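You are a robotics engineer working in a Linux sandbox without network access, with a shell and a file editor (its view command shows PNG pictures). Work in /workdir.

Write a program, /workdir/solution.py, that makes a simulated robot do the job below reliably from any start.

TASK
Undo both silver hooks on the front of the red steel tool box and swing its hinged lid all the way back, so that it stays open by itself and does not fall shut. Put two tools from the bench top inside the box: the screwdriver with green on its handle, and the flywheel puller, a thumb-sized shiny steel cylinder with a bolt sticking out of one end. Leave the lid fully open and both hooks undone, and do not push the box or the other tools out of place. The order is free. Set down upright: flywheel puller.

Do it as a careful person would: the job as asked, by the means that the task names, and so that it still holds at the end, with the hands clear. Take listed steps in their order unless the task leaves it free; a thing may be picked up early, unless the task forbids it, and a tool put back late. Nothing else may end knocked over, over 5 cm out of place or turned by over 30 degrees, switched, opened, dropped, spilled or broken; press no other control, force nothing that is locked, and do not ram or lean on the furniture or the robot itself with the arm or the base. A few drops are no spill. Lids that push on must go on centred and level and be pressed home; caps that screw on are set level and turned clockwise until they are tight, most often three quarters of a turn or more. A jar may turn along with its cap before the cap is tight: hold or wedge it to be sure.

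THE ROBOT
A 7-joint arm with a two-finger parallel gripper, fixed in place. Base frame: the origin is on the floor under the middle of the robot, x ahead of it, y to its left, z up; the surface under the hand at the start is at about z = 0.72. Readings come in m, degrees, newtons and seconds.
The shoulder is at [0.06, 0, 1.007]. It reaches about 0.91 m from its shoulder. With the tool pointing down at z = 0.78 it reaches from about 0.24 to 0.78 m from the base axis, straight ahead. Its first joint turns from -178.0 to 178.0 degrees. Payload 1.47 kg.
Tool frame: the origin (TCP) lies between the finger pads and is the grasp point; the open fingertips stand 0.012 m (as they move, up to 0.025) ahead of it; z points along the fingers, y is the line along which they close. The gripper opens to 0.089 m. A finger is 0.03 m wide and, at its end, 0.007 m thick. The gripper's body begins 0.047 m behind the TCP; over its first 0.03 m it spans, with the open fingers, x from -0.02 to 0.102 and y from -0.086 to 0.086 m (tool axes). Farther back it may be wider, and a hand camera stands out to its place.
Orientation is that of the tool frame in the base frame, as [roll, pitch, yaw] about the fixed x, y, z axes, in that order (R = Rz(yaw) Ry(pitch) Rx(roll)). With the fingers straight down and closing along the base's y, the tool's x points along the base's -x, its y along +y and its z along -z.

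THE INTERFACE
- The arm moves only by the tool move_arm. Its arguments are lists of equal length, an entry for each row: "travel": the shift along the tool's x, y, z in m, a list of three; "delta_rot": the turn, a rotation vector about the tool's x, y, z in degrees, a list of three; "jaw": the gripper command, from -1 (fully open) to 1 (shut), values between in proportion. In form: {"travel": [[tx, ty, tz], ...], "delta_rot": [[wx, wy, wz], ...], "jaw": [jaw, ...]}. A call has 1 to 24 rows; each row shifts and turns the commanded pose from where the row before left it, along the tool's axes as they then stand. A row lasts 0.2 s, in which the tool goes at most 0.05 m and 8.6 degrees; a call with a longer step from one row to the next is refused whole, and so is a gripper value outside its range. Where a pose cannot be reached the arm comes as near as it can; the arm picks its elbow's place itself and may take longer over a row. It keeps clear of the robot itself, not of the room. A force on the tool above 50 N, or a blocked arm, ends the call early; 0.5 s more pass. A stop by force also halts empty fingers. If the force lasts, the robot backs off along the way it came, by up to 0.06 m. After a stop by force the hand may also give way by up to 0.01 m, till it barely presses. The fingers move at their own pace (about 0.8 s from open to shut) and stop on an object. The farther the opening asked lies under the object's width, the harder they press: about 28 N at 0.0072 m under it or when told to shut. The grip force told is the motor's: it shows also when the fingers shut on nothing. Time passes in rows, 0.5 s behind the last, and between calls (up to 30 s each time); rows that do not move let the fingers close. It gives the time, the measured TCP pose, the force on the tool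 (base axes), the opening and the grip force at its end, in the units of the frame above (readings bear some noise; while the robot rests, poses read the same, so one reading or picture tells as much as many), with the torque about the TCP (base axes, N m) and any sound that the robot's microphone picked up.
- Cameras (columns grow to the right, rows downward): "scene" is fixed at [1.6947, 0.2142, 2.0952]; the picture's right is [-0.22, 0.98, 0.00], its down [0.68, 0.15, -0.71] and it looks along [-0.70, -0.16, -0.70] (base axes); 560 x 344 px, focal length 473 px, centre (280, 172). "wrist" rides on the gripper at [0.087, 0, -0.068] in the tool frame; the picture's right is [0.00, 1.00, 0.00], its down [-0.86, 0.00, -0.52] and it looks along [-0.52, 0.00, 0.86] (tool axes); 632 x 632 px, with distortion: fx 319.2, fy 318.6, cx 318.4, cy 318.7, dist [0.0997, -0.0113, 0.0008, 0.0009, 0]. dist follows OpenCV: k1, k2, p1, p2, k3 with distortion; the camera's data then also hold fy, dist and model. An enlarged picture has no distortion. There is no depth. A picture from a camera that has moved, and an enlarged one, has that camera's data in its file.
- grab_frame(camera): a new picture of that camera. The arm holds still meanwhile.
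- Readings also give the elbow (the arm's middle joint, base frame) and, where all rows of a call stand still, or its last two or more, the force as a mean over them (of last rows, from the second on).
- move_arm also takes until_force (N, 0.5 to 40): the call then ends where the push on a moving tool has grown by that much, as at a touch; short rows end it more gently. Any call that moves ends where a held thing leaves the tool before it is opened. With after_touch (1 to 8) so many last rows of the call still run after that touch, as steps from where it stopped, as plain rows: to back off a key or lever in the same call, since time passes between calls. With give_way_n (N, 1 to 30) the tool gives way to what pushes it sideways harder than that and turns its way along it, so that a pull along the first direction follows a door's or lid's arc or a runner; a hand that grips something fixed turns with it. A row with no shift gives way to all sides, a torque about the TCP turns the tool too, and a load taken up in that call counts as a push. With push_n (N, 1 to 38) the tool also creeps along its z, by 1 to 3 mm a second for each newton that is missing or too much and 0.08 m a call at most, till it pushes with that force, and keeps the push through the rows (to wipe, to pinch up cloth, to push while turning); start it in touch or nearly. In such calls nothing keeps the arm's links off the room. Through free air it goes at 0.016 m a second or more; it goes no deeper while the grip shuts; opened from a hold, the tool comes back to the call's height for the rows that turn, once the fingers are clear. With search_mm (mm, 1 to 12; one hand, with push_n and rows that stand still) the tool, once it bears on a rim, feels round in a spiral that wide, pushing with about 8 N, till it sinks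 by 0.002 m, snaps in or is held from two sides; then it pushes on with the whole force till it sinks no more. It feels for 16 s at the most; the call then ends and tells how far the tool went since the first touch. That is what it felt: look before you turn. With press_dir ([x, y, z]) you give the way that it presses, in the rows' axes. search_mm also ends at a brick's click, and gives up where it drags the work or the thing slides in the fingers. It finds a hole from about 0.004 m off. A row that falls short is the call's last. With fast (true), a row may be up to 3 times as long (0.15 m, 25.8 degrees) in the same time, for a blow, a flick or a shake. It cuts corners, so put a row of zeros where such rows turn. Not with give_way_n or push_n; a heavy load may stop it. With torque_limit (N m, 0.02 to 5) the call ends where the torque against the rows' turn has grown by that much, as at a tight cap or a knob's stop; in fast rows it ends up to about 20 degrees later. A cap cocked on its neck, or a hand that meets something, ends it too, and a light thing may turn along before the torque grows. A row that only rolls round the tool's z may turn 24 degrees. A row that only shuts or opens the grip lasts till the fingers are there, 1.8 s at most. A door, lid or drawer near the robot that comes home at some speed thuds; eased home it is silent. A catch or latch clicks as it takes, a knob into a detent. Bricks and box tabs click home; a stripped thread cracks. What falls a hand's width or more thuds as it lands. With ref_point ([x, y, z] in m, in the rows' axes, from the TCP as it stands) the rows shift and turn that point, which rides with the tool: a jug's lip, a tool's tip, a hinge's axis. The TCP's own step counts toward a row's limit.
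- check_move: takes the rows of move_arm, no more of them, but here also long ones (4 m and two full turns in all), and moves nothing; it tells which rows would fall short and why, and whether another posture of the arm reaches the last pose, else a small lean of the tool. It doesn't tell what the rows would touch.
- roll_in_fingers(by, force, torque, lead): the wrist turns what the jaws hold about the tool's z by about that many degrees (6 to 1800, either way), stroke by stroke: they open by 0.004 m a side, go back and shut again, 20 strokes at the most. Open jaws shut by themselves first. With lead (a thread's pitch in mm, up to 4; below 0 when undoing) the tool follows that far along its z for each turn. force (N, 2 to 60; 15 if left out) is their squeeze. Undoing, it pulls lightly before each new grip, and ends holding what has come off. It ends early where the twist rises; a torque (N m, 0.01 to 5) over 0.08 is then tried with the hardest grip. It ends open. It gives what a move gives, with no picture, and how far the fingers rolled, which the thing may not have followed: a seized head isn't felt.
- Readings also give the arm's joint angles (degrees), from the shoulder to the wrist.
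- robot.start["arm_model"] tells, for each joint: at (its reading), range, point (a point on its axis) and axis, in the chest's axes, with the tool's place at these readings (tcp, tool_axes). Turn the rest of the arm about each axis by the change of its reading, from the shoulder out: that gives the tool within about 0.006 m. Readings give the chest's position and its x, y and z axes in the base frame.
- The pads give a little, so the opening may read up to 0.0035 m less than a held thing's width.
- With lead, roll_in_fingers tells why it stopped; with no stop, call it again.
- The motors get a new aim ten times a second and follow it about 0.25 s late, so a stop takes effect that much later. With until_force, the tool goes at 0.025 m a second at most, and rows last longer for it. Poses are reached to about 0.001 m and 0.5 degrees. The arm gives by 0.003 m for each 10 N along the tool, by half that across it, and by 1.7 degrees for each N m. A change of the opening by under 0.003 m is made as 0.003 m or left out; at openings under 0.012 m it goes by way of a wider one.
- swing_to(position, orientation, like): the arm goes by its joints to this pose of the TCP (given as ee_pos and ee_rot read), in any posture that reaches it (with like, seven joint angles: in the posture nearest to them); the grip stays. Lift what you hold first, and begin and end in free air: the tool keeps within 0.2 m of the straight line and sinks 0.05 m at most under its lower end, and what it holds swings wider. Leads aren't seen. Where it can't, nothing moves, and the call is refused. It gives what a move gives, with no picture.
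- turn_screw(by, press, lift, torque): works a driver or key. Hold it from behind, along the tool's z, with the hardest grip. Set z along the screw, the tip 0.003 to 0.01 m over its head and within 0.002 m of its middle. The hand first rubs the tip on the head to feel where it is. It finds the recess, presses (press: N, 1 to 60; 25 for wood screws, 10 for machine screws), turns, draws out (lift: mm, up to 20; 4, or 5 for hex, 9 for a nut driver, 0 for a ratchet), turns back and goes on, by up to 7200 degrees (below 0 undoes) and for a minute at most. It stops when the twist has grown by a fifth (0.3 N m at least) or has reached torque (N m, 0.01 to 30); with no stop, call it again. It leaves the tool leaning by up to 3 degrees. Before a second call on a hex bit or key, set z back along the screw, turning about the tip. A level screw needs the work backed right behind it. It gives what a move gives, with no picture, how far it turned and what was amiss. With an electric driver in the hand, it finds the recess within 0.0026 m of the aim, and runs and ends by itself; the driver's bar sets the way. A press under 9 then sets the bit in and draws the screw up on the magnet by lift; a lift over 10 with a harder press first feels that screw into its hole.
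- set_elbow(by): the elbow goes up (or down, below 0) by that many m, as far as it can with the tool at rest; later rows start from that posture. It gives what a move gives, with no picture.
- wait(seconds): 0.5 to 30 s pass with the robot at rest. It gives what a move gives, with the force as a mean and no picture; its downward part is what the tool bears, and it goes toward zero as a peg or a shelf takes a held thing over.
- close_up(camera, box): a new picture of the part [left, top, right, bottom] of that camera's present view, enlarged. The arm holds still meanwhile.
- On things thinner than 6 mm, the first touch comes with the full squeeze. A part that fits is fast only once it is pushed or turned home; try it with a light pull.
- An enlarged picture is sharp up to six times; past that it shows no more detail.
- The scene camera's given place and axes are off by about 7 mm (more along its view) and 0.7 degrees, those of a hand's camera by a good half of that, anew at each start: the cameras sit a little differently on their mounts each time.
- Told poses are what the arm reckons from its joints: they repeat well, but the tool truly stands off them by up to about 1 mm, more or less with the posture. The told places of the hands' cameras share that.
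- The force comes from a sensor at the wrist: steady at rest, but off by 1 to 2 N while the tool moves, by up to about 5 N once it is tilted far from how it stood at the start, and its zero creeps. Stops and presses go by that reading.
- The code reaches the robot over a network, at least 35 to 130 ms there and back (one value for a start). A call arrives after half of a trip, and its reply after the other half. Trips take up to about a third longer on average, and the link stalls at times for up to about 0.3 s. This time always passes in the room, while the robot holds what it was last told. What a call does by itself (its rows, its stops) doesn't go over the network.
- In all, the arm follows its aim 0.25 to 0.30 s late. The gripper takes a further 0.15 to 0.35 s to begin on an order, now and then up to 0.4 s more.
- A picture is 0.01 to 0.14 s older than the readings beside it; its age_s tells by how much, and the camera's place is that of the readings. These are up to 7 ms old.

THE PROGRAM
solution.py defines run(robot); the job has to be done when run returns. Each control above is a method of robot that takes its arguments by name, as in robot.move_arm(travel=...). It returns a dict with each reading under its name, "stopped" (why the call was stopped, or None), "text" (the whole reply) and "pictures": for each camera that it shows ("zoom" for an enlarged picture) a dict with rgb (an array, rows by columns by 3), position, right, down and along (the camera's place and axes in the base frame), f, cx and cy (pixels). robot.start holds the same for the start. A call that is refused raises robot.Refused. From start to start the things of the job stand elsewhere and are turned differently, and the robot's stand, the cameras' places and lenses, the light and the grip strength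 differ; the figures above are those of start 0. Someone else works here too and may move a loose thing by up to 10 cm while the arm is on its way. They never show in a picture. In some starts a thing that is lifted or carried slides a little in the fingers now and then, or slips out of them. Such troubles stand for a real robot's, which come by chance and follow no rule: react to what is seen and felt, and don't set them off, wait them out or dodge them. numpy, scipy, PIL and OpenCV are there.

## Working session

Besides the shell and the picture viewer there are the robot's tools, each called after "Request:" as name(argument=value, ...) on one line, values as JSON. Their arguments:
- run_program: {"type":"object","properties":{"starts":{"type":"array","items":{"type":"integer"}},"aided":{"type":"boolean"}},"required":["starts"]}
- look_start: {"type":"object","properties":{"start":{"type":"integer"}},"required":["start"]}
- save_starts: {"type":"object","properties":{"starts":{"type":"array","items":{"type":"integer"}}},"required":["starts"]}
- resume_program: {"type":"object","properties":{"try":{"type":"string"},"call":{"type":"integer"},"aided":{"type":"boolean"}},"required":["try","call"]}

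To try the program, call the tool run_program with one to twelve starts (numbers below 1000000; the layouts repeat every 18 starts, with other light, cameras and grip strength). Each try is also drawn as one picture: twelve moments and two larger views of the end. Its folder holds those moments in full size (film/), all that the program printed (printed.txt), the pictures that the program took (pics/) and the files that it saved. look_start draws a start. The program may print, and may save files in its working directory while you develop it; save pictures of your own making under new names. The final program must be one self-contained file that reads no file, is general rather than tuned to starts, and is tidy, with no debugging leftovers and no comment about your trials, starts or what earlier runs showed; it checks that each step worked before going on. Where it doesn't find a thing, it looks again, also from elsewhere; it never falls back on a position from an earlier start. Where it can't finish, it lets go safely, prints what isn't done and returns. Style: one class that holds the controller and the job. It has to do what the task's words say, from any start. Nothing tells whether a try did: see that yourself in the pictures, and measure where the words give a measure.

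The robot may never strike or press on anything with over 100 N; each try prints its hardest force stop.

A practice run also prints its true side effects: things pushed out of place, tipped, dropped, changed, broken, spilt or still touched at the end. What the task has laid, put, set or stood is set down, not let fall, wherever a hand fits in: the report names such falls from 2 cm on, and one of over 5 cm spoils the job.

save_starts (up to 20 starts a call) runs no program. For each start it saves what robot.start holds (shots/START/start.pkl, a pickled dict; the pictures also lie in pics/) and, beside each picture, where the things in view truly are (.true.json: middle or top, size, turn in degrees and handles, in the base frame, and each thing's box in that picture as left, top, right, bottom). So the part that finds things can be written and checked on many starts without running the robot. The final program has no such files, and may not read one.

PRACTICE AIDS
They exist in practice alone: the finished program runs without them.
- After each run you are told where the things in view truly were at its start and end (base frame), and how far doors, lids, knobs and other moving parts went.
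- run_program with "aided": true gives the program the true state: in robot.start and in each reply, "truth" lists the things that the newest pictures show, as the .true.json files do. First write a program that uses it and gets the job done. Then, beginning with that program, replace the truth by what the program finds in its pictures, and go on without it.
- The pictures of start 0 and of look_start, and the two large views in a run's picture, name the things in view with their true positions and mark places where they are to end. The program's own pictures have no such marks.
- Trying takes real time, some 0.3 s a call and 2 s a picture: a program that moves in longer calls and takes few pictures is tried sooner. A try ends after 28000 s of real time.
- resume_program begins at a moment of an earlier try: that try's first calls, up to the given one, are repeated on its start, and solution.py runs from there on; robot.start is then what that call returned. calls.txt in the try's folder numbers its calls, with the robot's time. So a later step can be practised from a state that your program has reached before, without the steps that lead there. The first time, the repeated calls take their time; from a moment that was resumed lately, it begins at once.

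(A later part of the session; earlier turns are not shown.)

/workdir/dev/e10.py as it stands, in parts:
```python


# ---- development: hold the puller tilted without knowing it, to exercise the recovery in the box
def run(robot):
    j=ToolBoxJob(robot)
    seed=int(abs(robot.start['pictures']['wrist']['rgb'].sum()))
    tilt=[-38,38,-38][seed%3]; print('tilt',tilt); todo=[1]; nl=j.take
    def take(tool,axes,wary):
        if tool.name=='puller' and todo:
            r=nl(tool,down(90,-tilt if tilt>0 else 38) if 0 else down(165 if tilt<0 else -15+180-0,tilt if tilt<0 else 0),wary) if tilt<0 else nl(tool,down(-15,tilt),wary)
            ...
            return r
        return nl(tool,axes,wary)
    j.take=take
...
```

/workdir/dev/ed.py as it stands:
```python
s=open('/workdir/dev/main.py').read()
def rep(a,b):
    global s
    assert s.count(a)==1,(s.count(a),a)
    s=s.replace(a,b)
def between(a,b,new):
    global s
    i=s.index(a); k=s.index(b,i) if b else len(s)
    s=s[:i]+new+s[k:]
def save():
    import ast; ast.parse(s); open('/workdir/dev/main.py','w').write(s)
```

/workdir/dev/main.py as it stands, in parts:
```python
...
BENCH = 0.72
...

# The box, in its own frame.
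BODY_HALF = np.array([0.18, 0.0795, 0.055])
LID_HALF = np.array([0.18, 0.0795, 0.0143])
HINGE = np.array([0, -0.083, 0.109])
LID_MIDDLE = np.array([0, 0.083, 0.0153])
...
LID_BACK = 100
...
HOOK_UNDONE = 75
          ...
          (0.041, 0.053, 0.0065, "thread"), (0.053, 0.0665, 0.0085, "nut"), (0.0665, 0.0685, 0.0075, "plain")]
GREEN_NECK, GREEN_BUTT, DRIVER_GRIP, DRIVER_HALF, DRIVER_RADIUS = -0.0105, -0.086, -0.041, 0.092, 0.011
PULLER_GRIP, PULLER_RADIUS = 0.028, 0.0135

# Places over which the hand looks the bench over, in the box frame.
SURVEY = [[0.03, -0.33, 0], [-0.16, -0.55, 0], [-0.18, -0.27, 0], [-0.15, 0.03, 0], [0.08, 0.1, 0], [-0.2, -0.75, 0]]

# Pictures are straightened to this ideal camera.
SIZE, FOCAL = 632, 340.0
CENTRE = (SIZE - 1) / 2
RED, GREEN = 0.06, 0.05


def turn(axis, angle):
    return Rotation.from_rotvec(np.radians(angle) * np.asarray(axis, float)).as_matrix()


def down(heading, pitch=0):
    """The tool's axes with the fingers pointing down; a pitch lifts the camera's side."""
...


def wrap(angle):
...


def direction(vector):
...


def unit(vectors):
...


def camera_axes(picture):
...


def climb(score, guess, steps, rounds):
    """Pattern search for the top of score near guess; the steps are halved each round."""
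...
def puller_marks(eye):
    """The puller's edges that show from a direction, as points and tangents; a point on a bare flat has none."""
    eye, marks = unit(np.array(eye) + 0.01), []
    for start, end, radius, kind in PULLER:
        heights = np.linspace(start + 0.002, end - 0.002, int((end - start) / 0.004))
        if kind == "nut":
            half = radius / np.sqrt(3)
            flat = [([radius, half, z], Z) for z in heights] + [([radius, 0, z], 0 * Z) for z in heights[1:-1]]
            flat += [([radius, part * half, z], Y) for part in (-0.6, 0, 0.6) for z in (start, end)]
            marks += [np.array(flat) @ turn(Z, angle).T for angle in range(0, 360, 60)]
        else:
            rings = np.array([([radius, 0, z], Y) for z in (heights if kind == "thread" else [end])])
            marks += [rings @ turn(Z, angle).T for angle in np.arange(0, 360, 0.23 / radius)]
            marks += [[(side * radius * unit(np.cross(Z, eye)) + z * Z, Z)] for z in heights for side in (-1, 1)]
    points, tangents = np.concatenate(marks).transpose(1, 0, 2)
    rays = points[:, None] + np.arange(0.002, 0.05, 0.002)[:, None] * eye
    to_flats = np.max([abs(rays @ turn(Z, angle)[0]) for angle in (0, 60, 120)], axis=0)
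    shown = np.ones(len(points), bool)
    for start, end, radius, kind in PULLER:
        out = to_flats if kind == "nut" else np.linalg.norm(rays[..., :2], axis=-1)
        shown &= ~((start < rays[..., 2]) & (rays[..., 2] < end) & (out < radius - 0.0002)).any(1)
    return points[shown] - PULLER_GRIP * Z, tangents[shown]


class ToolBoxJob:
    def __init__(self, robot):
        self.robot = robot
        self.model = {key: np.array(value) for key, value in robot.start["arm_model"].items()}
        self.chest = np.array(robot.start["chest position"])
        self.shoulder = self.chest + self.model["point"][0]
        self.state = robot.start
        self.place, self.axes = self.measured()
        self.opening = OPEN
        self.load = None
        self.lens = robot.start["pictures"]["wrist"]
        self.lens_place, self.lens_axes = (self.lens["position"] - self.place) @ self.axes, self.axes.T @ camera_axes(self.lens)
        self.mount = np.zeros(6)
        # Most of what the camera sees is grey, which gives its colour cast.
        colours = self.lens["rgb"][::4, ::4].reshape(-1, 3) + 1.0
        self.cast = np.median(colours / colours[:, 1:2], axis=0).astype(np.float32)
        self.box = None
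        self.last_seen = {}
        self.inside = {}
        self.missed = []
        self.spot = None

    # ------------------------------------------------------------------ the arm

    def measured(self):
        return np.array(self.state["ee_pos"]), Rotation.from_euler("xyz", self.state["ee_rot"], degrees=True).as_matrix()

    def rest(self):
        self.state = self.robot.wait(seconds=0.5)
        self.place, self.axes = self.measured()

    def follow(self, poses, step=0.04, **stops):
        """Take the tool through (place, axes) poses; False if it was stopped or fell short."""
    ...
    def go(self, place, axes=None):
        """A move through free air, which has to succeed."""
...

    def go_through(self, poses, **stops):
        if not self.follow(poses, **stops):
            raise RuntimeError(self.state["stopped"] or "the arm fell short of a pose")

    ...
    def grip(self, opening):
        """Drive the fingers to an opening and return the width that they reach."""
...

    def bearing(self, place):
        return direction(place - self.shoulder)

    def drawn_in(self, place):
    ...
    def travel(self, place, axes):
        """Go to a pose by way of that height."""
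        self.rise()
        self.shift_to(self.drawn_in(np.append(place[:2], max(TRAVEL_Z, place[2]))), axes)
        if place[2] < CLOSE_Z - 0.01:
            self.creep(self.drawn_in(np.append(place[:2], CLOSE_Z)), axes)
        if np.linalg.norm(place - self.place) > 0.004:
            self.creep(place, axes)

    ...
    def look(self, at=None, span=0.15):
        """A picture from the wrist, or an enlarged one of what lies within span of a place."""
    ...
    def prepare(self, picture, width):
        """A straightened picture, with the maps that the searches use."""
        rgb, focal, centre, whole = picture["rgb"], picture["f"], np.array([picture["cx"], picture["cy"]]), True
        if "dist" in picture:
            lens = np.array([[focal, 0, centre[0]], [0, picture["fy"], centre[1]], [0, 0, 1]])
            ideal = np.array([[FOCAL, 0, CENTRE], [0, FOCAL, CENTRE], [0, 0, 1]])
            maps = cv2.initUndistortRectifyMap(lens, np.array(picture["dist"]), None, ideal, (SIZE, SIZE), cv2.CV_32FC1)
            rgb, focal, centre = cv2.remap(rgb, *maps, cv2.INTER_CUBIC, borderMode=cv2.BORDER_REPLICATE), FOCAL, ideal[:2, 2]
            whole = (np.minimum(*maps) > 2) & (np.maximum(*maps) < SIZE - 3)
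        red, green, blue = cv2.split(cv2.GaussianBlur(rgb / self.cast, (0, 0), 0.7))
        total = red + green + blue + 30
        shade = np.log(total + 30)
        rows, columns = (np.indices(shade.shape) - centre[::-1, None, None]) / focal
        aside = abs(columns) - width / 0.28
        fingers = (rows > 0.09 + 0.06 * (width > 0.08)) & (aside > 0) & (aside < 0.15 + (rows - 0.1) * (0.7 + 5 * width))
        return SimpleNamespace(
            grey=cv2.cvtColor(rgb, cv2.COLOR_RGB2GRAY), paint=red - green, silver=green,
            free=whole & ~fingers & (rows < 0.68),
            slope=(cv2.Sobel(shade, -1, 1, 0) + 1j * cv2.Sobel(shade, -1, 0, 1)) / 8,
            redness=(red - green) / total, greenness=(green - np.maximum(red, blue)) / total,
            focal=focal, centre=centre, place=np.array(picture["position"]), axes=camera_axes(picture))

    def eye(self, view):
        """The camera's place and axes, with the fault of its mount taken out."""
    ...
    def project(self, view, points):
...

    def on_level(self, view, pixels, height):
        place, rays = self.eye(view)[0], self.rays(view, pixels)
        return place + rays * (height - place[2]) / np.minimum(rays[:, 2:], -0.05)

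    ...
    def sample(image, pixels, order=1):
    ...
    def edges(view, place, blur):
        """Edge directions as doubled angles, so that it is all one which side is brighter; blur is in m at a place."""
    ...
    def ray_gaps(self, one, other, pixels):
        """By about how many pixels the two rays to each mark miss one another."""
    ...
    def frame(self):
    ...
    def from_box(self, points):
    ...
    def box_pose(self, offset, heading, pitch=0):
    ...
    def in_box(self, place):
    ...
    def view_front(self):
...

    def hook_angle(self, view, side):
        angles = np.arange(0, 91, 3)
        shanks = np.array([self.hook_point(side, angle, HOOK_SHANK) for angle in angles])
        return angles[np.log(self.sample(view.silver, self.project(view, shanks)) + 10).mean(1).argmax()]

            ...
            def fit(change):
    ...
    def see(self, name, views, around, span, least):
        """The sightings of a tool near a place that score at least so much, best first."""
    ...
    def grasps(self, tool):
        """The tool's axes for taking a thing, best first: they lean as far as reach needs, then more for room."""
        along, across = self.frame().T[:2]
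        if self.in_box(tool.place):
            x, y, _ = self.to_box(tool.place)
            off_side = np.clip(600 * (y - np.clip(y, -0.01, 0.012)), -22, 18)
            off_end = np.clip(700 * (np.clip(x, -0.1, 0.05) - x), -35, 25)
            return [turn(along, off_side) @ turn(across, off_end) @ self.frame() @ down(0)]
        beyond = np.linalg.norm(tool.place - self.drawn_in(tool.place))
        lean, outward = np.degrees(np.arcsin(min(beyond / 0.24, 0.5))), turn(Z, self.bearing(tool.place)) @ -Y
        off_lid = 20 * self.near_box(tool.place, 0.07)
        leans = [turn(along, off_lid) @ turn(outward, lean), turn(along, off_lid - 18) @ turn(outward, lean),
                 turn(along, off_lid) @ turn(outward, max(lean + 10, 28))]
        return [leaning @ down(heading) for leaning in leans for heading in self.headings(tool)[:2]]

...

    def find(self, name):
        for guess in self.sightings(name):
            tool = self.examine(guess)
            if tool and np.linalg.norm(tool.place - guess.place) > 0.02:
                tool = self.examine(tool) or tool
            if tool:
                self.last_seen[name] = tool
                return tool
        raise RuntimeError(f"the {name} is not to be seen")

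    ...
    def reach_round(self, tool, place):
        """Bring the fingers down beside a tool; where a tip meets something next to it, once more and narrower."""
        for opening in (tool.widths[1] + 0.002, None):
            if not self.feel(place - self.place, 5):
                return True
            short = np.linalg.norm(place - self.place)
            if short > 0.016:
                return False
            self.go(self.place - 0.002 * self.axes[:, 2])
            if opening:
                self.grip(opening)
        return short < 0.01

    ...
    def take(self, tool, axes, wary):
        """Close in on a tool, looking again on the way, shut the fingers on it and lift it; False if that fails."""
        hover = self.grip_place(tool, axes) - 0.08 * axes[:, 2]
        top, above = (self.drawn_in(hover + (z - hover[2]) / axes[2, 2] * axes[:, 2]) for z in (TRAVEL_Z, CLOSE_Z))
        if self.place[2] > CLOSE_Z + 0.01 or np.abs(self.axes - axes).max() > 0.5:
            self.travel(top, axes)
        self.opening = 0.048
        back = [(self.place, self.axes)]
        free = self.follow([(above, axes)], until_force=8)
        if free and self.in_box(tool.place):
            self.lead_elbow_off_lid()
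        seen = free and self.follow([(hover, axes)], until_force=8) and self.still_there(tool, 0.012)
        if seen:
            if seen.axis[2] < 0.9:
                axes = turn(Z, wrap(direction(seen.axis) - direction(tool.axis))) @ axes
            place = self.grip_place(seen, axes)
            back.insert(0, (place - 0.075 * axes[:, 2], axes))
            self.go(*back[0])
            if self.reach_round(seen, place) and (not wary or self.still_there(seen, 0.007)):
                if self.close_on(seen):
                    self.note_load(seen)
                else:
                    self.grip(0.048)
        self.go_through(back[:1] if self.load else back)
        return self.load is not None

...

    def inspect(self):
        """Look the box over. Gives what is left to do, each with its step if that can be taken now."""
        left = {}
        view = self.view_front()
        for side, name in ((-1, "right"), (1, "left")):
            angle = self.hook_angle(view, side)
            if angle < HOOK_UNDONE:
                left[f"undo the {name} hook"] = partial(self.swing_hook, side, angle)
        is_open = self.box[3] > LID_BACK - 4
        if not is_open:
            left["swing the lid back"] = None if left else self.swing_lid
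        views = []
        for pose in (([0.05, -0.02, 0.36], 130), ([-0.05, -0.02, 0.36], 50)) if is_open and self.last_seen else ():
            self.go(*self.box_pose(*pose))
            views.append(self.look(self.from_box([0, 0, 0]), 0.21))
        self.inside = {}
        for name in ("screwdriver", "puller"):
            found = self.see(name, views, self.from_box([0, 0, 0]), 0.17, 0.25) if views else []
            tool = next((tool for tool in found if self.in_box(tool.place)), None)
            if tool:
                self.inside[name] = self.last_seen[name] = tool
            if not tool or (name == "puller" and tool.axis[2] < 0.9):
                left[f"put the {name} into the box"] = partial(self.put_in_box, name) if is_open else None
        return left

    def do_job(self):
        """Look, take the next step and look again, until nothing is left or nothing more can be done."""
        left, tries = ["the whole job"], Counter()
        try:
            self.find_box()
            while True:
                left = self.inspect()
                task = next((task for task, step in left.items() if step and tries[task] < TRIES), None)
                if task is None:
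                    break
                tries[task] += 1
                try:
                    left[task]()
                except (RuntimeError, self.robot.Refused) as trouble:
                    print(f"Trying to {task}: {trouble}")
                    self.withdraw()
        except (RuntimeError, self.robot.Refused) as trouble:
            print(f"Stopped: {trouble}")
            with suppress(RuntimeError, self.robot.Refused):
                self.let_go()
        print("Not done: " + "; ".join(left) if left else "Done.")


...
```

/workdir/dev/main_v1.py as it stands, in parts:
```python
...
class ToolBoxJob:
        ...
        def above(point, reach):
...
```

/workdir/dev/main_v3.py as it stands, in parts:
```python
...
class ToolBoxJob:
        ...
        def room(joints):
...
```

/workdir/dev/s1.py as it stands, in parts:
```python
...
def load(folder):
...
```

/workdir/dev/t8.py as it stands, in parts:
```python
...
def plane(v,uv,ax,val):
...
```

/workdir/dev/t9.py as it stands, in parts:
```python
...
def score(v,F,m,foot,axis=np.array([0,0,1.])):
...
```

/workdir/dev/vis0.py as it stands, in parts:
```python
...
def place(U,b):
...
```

```bash
cd /workdir && cat > /tmp/e.py <<'EOF'
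exec(open('/workdir/dev/ed.py').read())
rep('''            off_side = np.clip(600 * (y - np.clip(y, -0.01, 0.012)), -22, 18)
            off_end = np.clip(700 * (np.clip(x, -0.1, 0.05) - x), -35, 25)
            return [turn(along, off_side) @ turn(across, off_end) @ self.frame() @ down(0)]
''','''            off_side, off_end = np.clip(550 * y, -22, 18), np.clip(700 * (np.clip(x, -0.1, 0.05) - x), -35, 25)
            skew = wrap(2 * (direction(tool.axis) - self.box[2])) / 2
            return [turn(along, off_side) @ turn(across, off_end) @ self.frame() @ down(np.clip(skew, -35, 35))]
''')
rep('''        self.opening = 0.048
        back = [(self.place, self.axes)]
''','''        self.opening = opening = 0.042 if self.in_box(tool.place) else 0.048
        back = [(self.place, self.axes)]
''')
rep('''                    self.grip(0.048)
''','''                    self.grip(opening)
''')
save()
EOF
python3 /tmp/e.py; cat dev/main.py dev/dbg.py dev/e10.py > solution.py
```

```text
(no output)
```

Request:
run_program(starts=[17,14], aided=true)

```text
start 17: the program ran to its end; ended at 510 s after 272 calls; force stops 0; side effects: none; picture: runs/025_start17/film.png
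truly, at the start (base frame, m): left tool box hook middle [0.667, 0.3, 0.833], turned to 0.0 degrees (shut 0.0, open 90.0); right tool box hook middle [0.433, 0.3, 0.833], turned to 0.0 degrees (shut 0.0, open 90.0); tool box lid middle [0.55, 0.212, 0.856], turned to -0.0 degrees (shut 0.0, open 100.0); flywheel puller middle [0.675, -0.155, 0.74], turned 180.0 degrees; flat screwdriver middle [0.509, -0.447, 0.731], turned -36.0 degrees; pliers middle [0.432, -0.017, 0.728], turned 70.0 degrees; small ring spanner middle [0.467, -0.049, 0.724], turned 67.0 degrees; long ring spanner middle [0.482, -0.077, 0.724], turned 66.0 degrees
truly, at the end (base frame, m): left tool box hook middle [0.699, 0.3, 0.788], turned to 90.0 degrees (shut 0.0, open 90.0); right tool box hook middle [0.402, 0.3, 0.788], turned to 90.0 degrees (shut 0.0, open 90.0); tool box lid middle [0.55, 0.086, 0.909], turned to 100.0 degrees (shut 0.0, open 100.0); flywheel puller middle [0.437, 0.211, 0.743], turned 47.0 degrees; steel tool box top [0.55, 0.21, 0.722], turned 180.0 degrees; flat screwdriver middle [0.616, 0.209, 0.734], turned -1.0 degrees; puller bolt middle [0.437, 0.211, 0.782], turned to 0.0 degrees (shut 0.0, open 1440.0); puller spindle middle [0.437, 0.211, 0.759], slid to 0.0 (shut 0.0, open 0.006); steel tool box middle [0.55, 0.21, 0.775], turned 180.0 degrees; pliers middle [0.432, -0.017, 0.728], turned 70.0 degrees; small ring spanner middle [0.467, -0.049, 0.724], turned 67.0 degrees; long ring spanner middle [0.482, -0.077, 0.724], turned 66.0 degrees
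truly, parts that move: left tool box hook turns from 0 (shut) to 90 (open) degrees: 0 at the start, 0 to 90 on the way, 90 at the end; right tool box hook turns from 0 (shut) to 90 (open) degrees: 0 at the start, 0 to 90 on the way, 90 at the end; tool box lid turns from 0 (shut) to 100 (open) degrees: -0 at the start, -0 to 100 on the way, 100 at the end; puller bolt turns from 0 (shut) to 1440 (open) degrees: 0 at the start, 0 to 0 on the way, 0 at the end; puller spindle slides from 0 (shut) to 6 (open) mm: 0 at the start, 0 to 0 on the way, 0 at the end; breather hose tip turns from -70 (shut) to 70 (open) degrees: -0 at the start, -0 to -0 on the way, -0 at the end; stator lead root turns from -70 (shut) to 70 (open) degrees: 0 at the start, 0 to 0 on the way, 0 at the end
tilt 38
Done.

start 14: the program ran to its end; ended at 498 s after 263 calls; force stops 0; side effects: none; picture: runs/025_start14/film.png
truly, at the start (base frame, m): left tool box hook middle [0.667, 0.2, 0.833], turned to 0.0 degrees (shut 0.0, open 90.0); right tool box hook middle [0.433, 0.2, 0.833], turned to 0.0 degrees (shut 0.0, open 90.0); tool box lid middle [0.55, 0.112, 0.856], turned to -0.0 degrees (shut 0.0, open 100.0); flywheel puller middle [0.675, -0.255, 0.74], turned 180.0 degrees; flat screwdriver middle [0.312, -0.427, 0.731], turned 85.0 degrees; pliers middle [0.432, -0.117, 0.728], turned 70.0 degrees
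truly, at the end (base frame, m): left tool box hook middle [0.698, 0.2, 0.788], turned to 90.0 degrees (shut 0.0, open 90.0); right tool box hook middle [0.401, 0.2, 0.788], turned to 90.0 degrees (shut 0.0, open 90.0); tool box lid middle [0.55, -0.014, 0.909], turned to 100.0 degrees (shut 0.0, open 100.0); flywheel puller middle [0.442, 0.11, 0.743], turned -18.0 degrees; steel tool box top [0.55, 0.11, 0.722], turned -180.0 degrees; flat screwdriver middle [0.617, 0.112, 0.734], turned 2.0 degrees; puller bolt middle [0.442, 0.11, 0.782], turned to 0.0 degrees (shut 0.0, open 1440.0); puller spindle middle [0.442, 0.11, 0.759], slid to 0.0 (shut 0.0, open 0.006); steel tool box middle [0.55, 0.11, 0.775], turned -180.0 degrees
truly, parts that move: left tool box hook turns from 0 (shut) to 90 (open) degrees: 0 at the start, 0 to 90 on the way, 90 at the end; right tool box hook turns from 0 (shut) to 90 (open) degrees: 0 at the start, 0 to 90 on the way, 90 at the end; tool box lid turns from 0 (shut) to 100 (open) degrees: -0 at the start, -0 to 100 on the way, 100 at the end; puller bolt turns from 0 (shut) to 1440 (open) degrees: 0 at the start, 0 to 0 on the way, 0 at the end; puller spindle slides from 0 (shut) to 6 (open) mm: 0 at the start, 0 to 0 on the way, 0 at the end
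tilt 38
Done.
```

```bash
cd /workdir && cp dev/main.py dev/main_v4.py && cat > /tmp/e.py <<'EOF'
exec(open('/workdir/dev/ed.py').read())
rep('''        self.robot = robot
''','''        self.robot = robot
        self.troubles = (RuntimeError, ValueError, robot.Refused)
''')
rep('''        self.lens_place, self.lens_axes = (self.lens["position"] - self.place) @ self.axes, self.axes.T @ camera_axes(self.lens)
''','''        self.lens_place = (self.lens["position"] - self.place) @ self.axes
        self.lens_axes = self.axes.T @ camera_axes(self.lens)
''')
rep('''        self.box = None
        self.last_seen = {}
        self.inside = {}
        self.missed = []
        self.spot = None
''','''        self.box = None  # x, y, turn and lid angle
        self.last_seen = {}  # tools by name
        self.inside = {}  # those seen in the box
        self.missed = []  # places at which a grasp failed
        self.spot = None  # bare bench for standing the puller up
''')
rep('''                except (RuntimeError, self.robot.Refused) as trouble:
                    print(f"Trying''','''                except self.troubles as trouble:
                    print(f"Trying''')
rep('''        except (RuntimeError, self.robot.Refused) as trouble:
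            print(f"Stopped''','''        except self.troubles as trouble:
            print(f"Stopped''')
rep('''            with suppress(RuntimeError, self.robot.Refused):
''','''            with suppress(*self.troubles):
''')
between('''    def inspect(self):''','''    def do_job(self):''','''    def look_inside(self):
        """Note which of the tools met so far are in the open box."""
        middle, views = self.from_box([0, 0, 0]), []
        for pose in (([0.05, -0.02, 0.36], 130), ([-0.05, -0.02, 0.36], 50)):
            self.go(*self.box_pose(*pose))
            views.append(self.look(middle, 0.21))
        for name in self.last_seen:
            tool = next((tool for tool in self.see(name, views, middle, 0.17, 0.27) if self.in_box(tool.place)), None)
            if tool:
                self.inside[name] = self.last_seen[name] = tool

    def inspect(self):
        """Look the box over. Gives what is left to do, each with its step if that can be taken now."""
        left = {}
        view = self.view_front()
        for side, name in ((-1, "right"), (1, "left")):
            angle = self.hook_angle(view, side)
            if angle < HOOK_UNDONE:
                left[f"undo the {name} hook"] = partial(self.swing_hook, side, angle)
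        is_open = self.box[3] > LID_BACK - 4
        if not is_open:
            left["swing the lid back"] = None if left else self.swing_lid
        self.inside = {}
        if is_open and self.last_seen:
            self.look_inside()
        for name in ("screwdriver", "puller"):
            if name not in self.inside or (name == "puller" and self.inside[name].axis[2] < 0.9):
                left[f"put the {name} into the box"] = partial(self.put_in_box, name) if is_open else None
        return left

''')
save()
EOF
python3 /tmp/e.py; awk 'length>120{print FILENAME":"NR": "length": "$0}' dev/main.py; python3 - <<'EOF'
import ast,re
src=open('/workdir/dev/main.py').read(); t=ast.parse(src)
names=[]
for n in t.body:
    if isinstance(n,(ast.Import,ast.ImportFrom)): names+=[a.asname or a.name for a in n.names]
    if isinstance(n,ast.Assign): names+=[x.id for x in ast.walk(n.targets[0]) if isinstance(x,ast.Name)]
for n in ast.walk(t):
    if isinstance(n,ast.FunctionDef): names.append(n.name)
print('used once:',[n for n in names if len(re.findall(r'\b'+n+r'\b',src))<2])
print('no doc:',[n.name for n in ast.walk(t) if isinstance(n,ast.FunctionDef) and not ast.get_docstring(n)])
EOF
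```

```text
dev/main.py:148: 121:         return np.array(self.state["ee_pos"]), Rotation.from_euler("xyz", self.state["ee_rot"], degrees=True).as_matrix()
dev/main.py:302: 125:             rgb, focal, centre = cv2.remap(rgb, *maps, cv2.INTER_CUBIC, borderMode=cv2.BORDER_REPLICATE), FOCAL, ideal[:2, 2]
dev/main.py:309: 121:         fingers = (rows > 0.09 + 0.06 * (width > 0.08)) & (aside > 0) & (aside < 0.15 + (rows - 0.1) * (0.7 + 5 * width))
dev/main.py:342: 127:         real, imaginary, strength = (cv2.GaussianBlur(part, (0, 0), sigma) for part in (square.real, square.imag, abs(square)))
dev/main.py:353: 121:             matches = [a for a, b in cv2.BFMatcher().knnMatch(looks, other_looks, k=2) if a.distance < 0.75 * b.distance]
dev/main.py:354: 121:             pixels = np.array([spots[m.queryIdx].pt + other_spots[m.trainIdx].pt for m in matches]).reshape(-1, 4) - 0.25
dev/main.py:392: 124:         return [(origin + Z * BODY_HALF[2], frame * BODY_HALF), (origin + frame @ HINGE + lid @ LID_MIDDLE, lid * LID_HALF)]
dev/main.py:442: 129:                 errors = [(values[:4] - last) / [0.02, 0.02, 5, 5 if last[3] else 0.001], self.mount / ([0.004] * 3 + [0.4] * 3)]
dev/main.py:455: 140:         fits = [climb(lambda box: self.cover(view, box) * (0 <= box[3] < LID_BACK + 7), guess, [0.02, 0.02, 6, 12], 4) for guess in guesses]
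dev/main.py:478: 124:         front, back = (self.sample(view.silver, self.project(view, self.from_box(bar * [1, s, 1]))).mean() for s in (1, -1))
dev/main.py:481: 125:         for pose in (([-0.04, 0.09, 0.33], 125), ([0.04, 0.09, 0.3], 55), ([0, 0.12, 0.28], 90), ([0, 0.14, 0.24], 90, -15)):
dev/main.py:543: 121:             met = cv2.remap(edges[..., None].view(np.float32), pixels, None, cv2.INTER_LINEAR).view(np.complex64)[..., 0]
dev/main.py:551: 129:         rough, sharp = ([(view, self.edges(view, around, blur), *self.eye(view)) for view in views] for blur in (0.0012, 0.0005))
dev/main.py:558: 121:             busy = [abs(self.sample(edges, self.project(view, spots + 0.015 * Z))).mean() for view, edges, _, _ in rough]
dev/main.py:678: 124:         """Look again, for the small puller from lower down if there is room; the tool that is there or near by, or None."""
dev/main.py:753: 122:             name=tool.name, grip=grip, ends=np.array(ends), axis=unit(tool.axis @ self.axes * [1, 0, 1]), up=self.axes[2],
dev/main.py:775: 122:         self.last_seen[load.name] = SimpleNamespace(name=load.name, place=place + axes @ load.grip, axis=axes @ load.axis)
used once: ['__init__']
no doc: ['turn', 'wrap', 'direction', 'unit', 'camera_axes', 'run', '__init__', 'measured', 'rest', 'go_through', 'bearing', 'project', 'rays', 'on_level', 'sample', 'frame', 'from_box', 'to_box', 'box_pose', 'in_box', 'view_front', 'view_top', 'hook_angle', 'find', 'holding', 'misfit', 'pose', 'pose', 'awkwardness', 'misfit', 'fit']
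```

```bash
cd /workdir && cat > /tmp/e.py <<'EOF'
exec(open('/workdir/dev/ed.py').read())
rep('''    def measured(self):
        return np.array(self.state["ee_pos"]), Rotation.from_euler("xyz", self.state["ee_rot"], degrees=True).as_matrix()

    def rest(self):
''','''    def measured(self):
        """The tool's place and axes as last read."""
        axes = Rotation.from_euler("xyz", self.state["ee_rot"], degrees=True).as_matrix()
        return np.array(self.state["ee_pos"]), axes

    def rest(self):
        """Let the arm settle, and go on from where it is."""
''')
rep('''            rgb, focal, centre = cv2.remap(rgb, *maps, cv2.INTER_CUBIC, borderMode=cv2.BORDER_REPLICATE), FOCAL, ideal[:2, 2]
''','''            rgb = cv2.remap(rgb, *maps, cv2.INTER_CUBIC, borderMode=cv2.BORDER_REPLICATE)
            focal, centre = FOCAL, ideal[:2, 2]
''')
rep('''        rows, columns = (np.indices(shade.shape) - centre[::-1, None, None]) / focal
        aside = abs(columns) - width / 0.28
        fingers = (rows > 0.09 + 0.06 * (width > 0.08)) & (aside > 0) & (aside < 0.15 + (rows - 0.1) * (0.7 + 5 * width))
''','''        # The fingers and the hand's body hide part of the view.
        rows, columns = (np.indices(shade.shape) - centre[::-1, None, None]) / focal
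        aside, tips = abs(columns) - width / 0.28, 0.15 if width > 0.08 else 0.09
        fingers = (rows > tips) & (aside > 0) & (aside < 0.15 + (rows - 0.1) * (0.7 + 5 * width))
''')
rep('''        real, imaginary, strength = (cv2.GaussianBlur(part, (0, 0), sigma) for part in (square.real, square.imag, abs(square)))
''','''        parts = square.real, square.imag, abs(square)
        real, imaginary, strength = (cv2.GaussianBlur(part, (0, 0), sigma) for part in parts)
''')
rep('''            matches = [a for a, b in cv2.BFMatcher().knnMatch(looks, other_looks, k=2) if a.distance < 0.75 * b.distance]
            pixels = np.array([spots[m.queryIdx].pt + other_spots[m.trainIdx].pt for m in matches]).reshape(-1, 4) - 0.25
            pixels = pixels[abs(self.ray_gaps(one, other, pixels)) < 6]
            pairs.append((one, other, pixels))
''','''            pixels = [spots[best.queryIdx].pt + other_spots[best.trainIdx].pt
                      for best, second in cv2.BFMatcher().knnMatch(looks, other_looks, k=2)
                      if best.distance < 0.75 * second.distance]
            pixels = np.reshape(pixels, (-1, 4)) - 0.25
            pairs.append((one, other, pixels[abs(self.ray_gaps(one, other, pixels)) < 6]))
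''')
rep('''        return [(origin + Z * BODY_HALF[2], frame * BODY_HALF), (origin + frame @ HINGE + lid @ LID_MIDDLE, lid * LID_HALF)]
''','''        return [(origin + Z * BODY_HALF[2], frame * BODY_HALF),
                (origin + frame @ HINGE + lid @ LID_MIDDLE, lid * LID_HALF)]
''')
rep('''                errors = [(values[:4] - last) / [0.02, 0.02, 5, 5 if last[3] else 0.001], self.mount / ([0.004] * 3 + [0.4] * 3)]
''','''                errors = [(values[:4] - last) / [0.02, 0.02, 5, 5 if last[3] else 0.001],
                          self.mount / ([0.004] * 3 + [0.4] * 3)]
''')
rep('''        fits = [climb(lambda box: self.cover(view, box) * (0 <= box[3] < LID_BACK + 7), guess, [0.02, 0.02, 6, 12], 4) for guess in guesses]
        box, cover = max(fits, key=lambda fit: fit[1])
''','''        def score(box):
            return self.cover(view, box) * (0 <= box[3] < LID_BACK + 7)

        box, cover = max((climb(score, guess, [0.02, 0.02, 6, 12], 4) for guess in guesses), key=lambda fit: fit[1])
''')
rep('''        front, back = (self.sample(view.silver, self.project(view, self.from_box(bar * [1, s, 1]))).mean() for s in (1, -1))
''','''        front, back = (self.sample(view.silver, self.project(view, self.from_box(bar * [1, side, 1]))).mean()
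                       for side in (1, -1))
''')
rep('''        for pose in (([-0.04, 0.09, 0.33], 125), ([0.04, 0.09, 0.3], 55), ([0, 0.12, 0.28], 90), ([0, 0.14, 0.24], 90, -15)):
''','''        for pose in (([-0.04, 0.09, 0.33], 125), ([0.04, 0.09, 0.3], 55),
                     ([0, 0.12, 0.28], 90), ([0, 0.14, 0.24], 90, -15)):
''')
rep('''            met = cv2.remap(edges[..., None].view(np.float32), pixels, None, cv2.INTER_LINEAR).view(np.complex64)[..., 0]
''','''            met = cv2.remap(edges[..., None].view(np.float32), pixels, None, cv2.INTER_LINEAR)
            met = met.view(np.complex64)[..., 0]
''')
rep('''        rough, sharp = ([(view, self.edges(view, around, blur), *self.eye(view)) for view in views] for blur in (0.0012, 0.0005))
''','''        rough, sharp = ([(view, self.edges(view, around, blur), *self.eye(view)) for view in views]
                        for blur in (0.0012, 0.0005))
''')
rep('''for view, edges, _, _ in rough]''','''for view, edges, *_ in rough]''')
rep('''        """Look again, for the small puller from lower down if there is room; the tool that is there or near by, or None."""''',
    '''        """The tool that is at or near a guess, or None; the small puller is looked at from as low as there is room."""''')
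rep('''            name=tool.name, grip=grip, ends=np.array(ends), axis=unit(tool.axis @ self.axes * [1, 0, 1]), up=self.axes[2],
            height=tool.place[2] - BENCH, home=(self.place, self.axes))
''','''            name=tool.name, grip=grip, ends=np.array(ends), axis=unit(tool.axis @ self.axes * [1, 0, 1]),
            up=self.axes[2], height=tool.place[2] - BENCH, home=(self.place, self.axes))
''')
rep('''        self.last_seen[load.name] = SimpleNamespace(name=load.name, place=place + axes @ load.grip, axis=axes @ load.axis)
''','''        self.last_seen[load.name] = SimpleNamespace(
            name=load.name, place=place + axes @ load.grip, axis=axes @ load.axis)
''')
rep('''    def go_through(self, poses, **stops):
''','''    def go_through(self, poses, **stops):
        """A move through several poses, which has to succeed."""
''')
rep('''    def bearing(self, place):
''','''    def bearing(self, place):
        """The direction of a place from the shoulder, seen from above."""
''')
rep('''    def on_level(self, view, pixels, height):
''','''    def on_level(self, view, pixels, height):
        """Where the rays through some pixels meet a level plane."""
''')
rep('''    def hook_angle(self, view, side):
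''','''    def hook_angle(self, view, side):
        """How far a hook is swung out: the angle at which its shank shows brightest on the red."""
''')
rep('''    def find(self, name):
''','''    def find(self, name):
        """Check one sighting after another until the tool is found."""
''')
rep('''        """Go to a pose by way of that height."""''','''        """Go to a pose by way of the travelling height."""''')
rep('''            flat = [([radius, half, z], Z)''','''            flat = [([radius, half, z], Z)''')
rep('''# The box, in its own frame.
''','''# The box's shape, in its own frame. The lid's points are taken from the hinge, a hook's from its pivot.
''')
rep('''GREEN_NECK, GREEN_BUTT, DRIVER_GRIP, DRIVER_HALF, DRIVER_RADIUS = -0.0105, -0.086, -0.041, 0.092, 0.011
PULLER_GRIP, PULLER_RADIUS = 0.028, 0.0135
''','''PULLER_GRIP, PULLER_RADIUS = 0.028, 0.0135

# Places on the screwdriver, from its middle toward its tip, and its size.
GREEN_NECK, GREEN_BUTT, DRIVER_GRIP = -0.0105, -0.086, -0.041
DRIVER_HALF, DRIVER_RADIUS = 0.092, 0.011
''')
rep('''CENTRE = (SIZE - 1) / 2
RED, GREEN = 0.06, 0.05
''','''CENTRE = (SIZE - 1) / 2

# From here on a pixel counts as red or as green.
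RED, GREEN = 0.06, 0.05
''')
save()
EOF
python3 /tmp/e.py; awk 'length>120{print FILENAME":"NR": "length": "$0}' dev/main.py; grep -n -i -E 'trial|earlier run|debug|truth|pickle|open\(' dev/main.py; grep -n '#' dev/main.py | cut -c1-140; cp dev/main.py solution.py; wc -l solution.py; md5sum solution.py
```

```text
93:            trials = [best + sign * size * step for step in np.diag(steps) for sign in (-1, 1)]
94:            values = [score(trial) for trial in trials]
97:            best, top = trials[np.argmax(values)], max(values)
26:# The corners of the camera and of the hand's body, in the tool frame.
29:# The box's shape, in its own frame. The lid's points are taken from the hinge, a hook's from its pivot.
42:# The puller from its foot up: start, end, radius and kind of each part. A nut's radius is to its flats.
47:# Places on the screwdriver, from its middle toward its tip, and its size.
51:# Places over which the hand looks the bench over, in the box frame.
54:# Pictures are straightened to this ideal camera.
58:# From here on a pixel counts as red or as green.
141:        # Most of what the camera sees is grey, which gives its colour cast.
144:        self.box = None  # x, y, turn and lid angle
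145:        self.last_seen = {}  # tools by name
146:        self.inside = {}  # those seen in the box
147:        self.missed = []  # places at which a grasp failed
148:        self.spot = None  # bare bench for standing the puller up
150:    # ------------------------------------------------------------------ the arm
292:    # --------------------------------------------------------------- the camera
318:        # The fingers and the hand's body hide part of the view.
381:    # ------------------------------------------------------------ seeing the box
495:        # The handle sits off the lid's middle, toward the hooks.
532:    # ---------------------------------------------------------- seeing the tools
562:            # With weights that sum to nothing, a bundle of bars is no likeness.
592:            # A lying one may be propped up by something.
610:    # ----------------------------------------------------------- hooks and lid
647:    # --------------------------------------------------------------- the tools
898:    # ------------------------------------------------------------------ the job
954 solution.py
0f6ea9accd5a68b3a6b746e14ae598f1  solution.py
```

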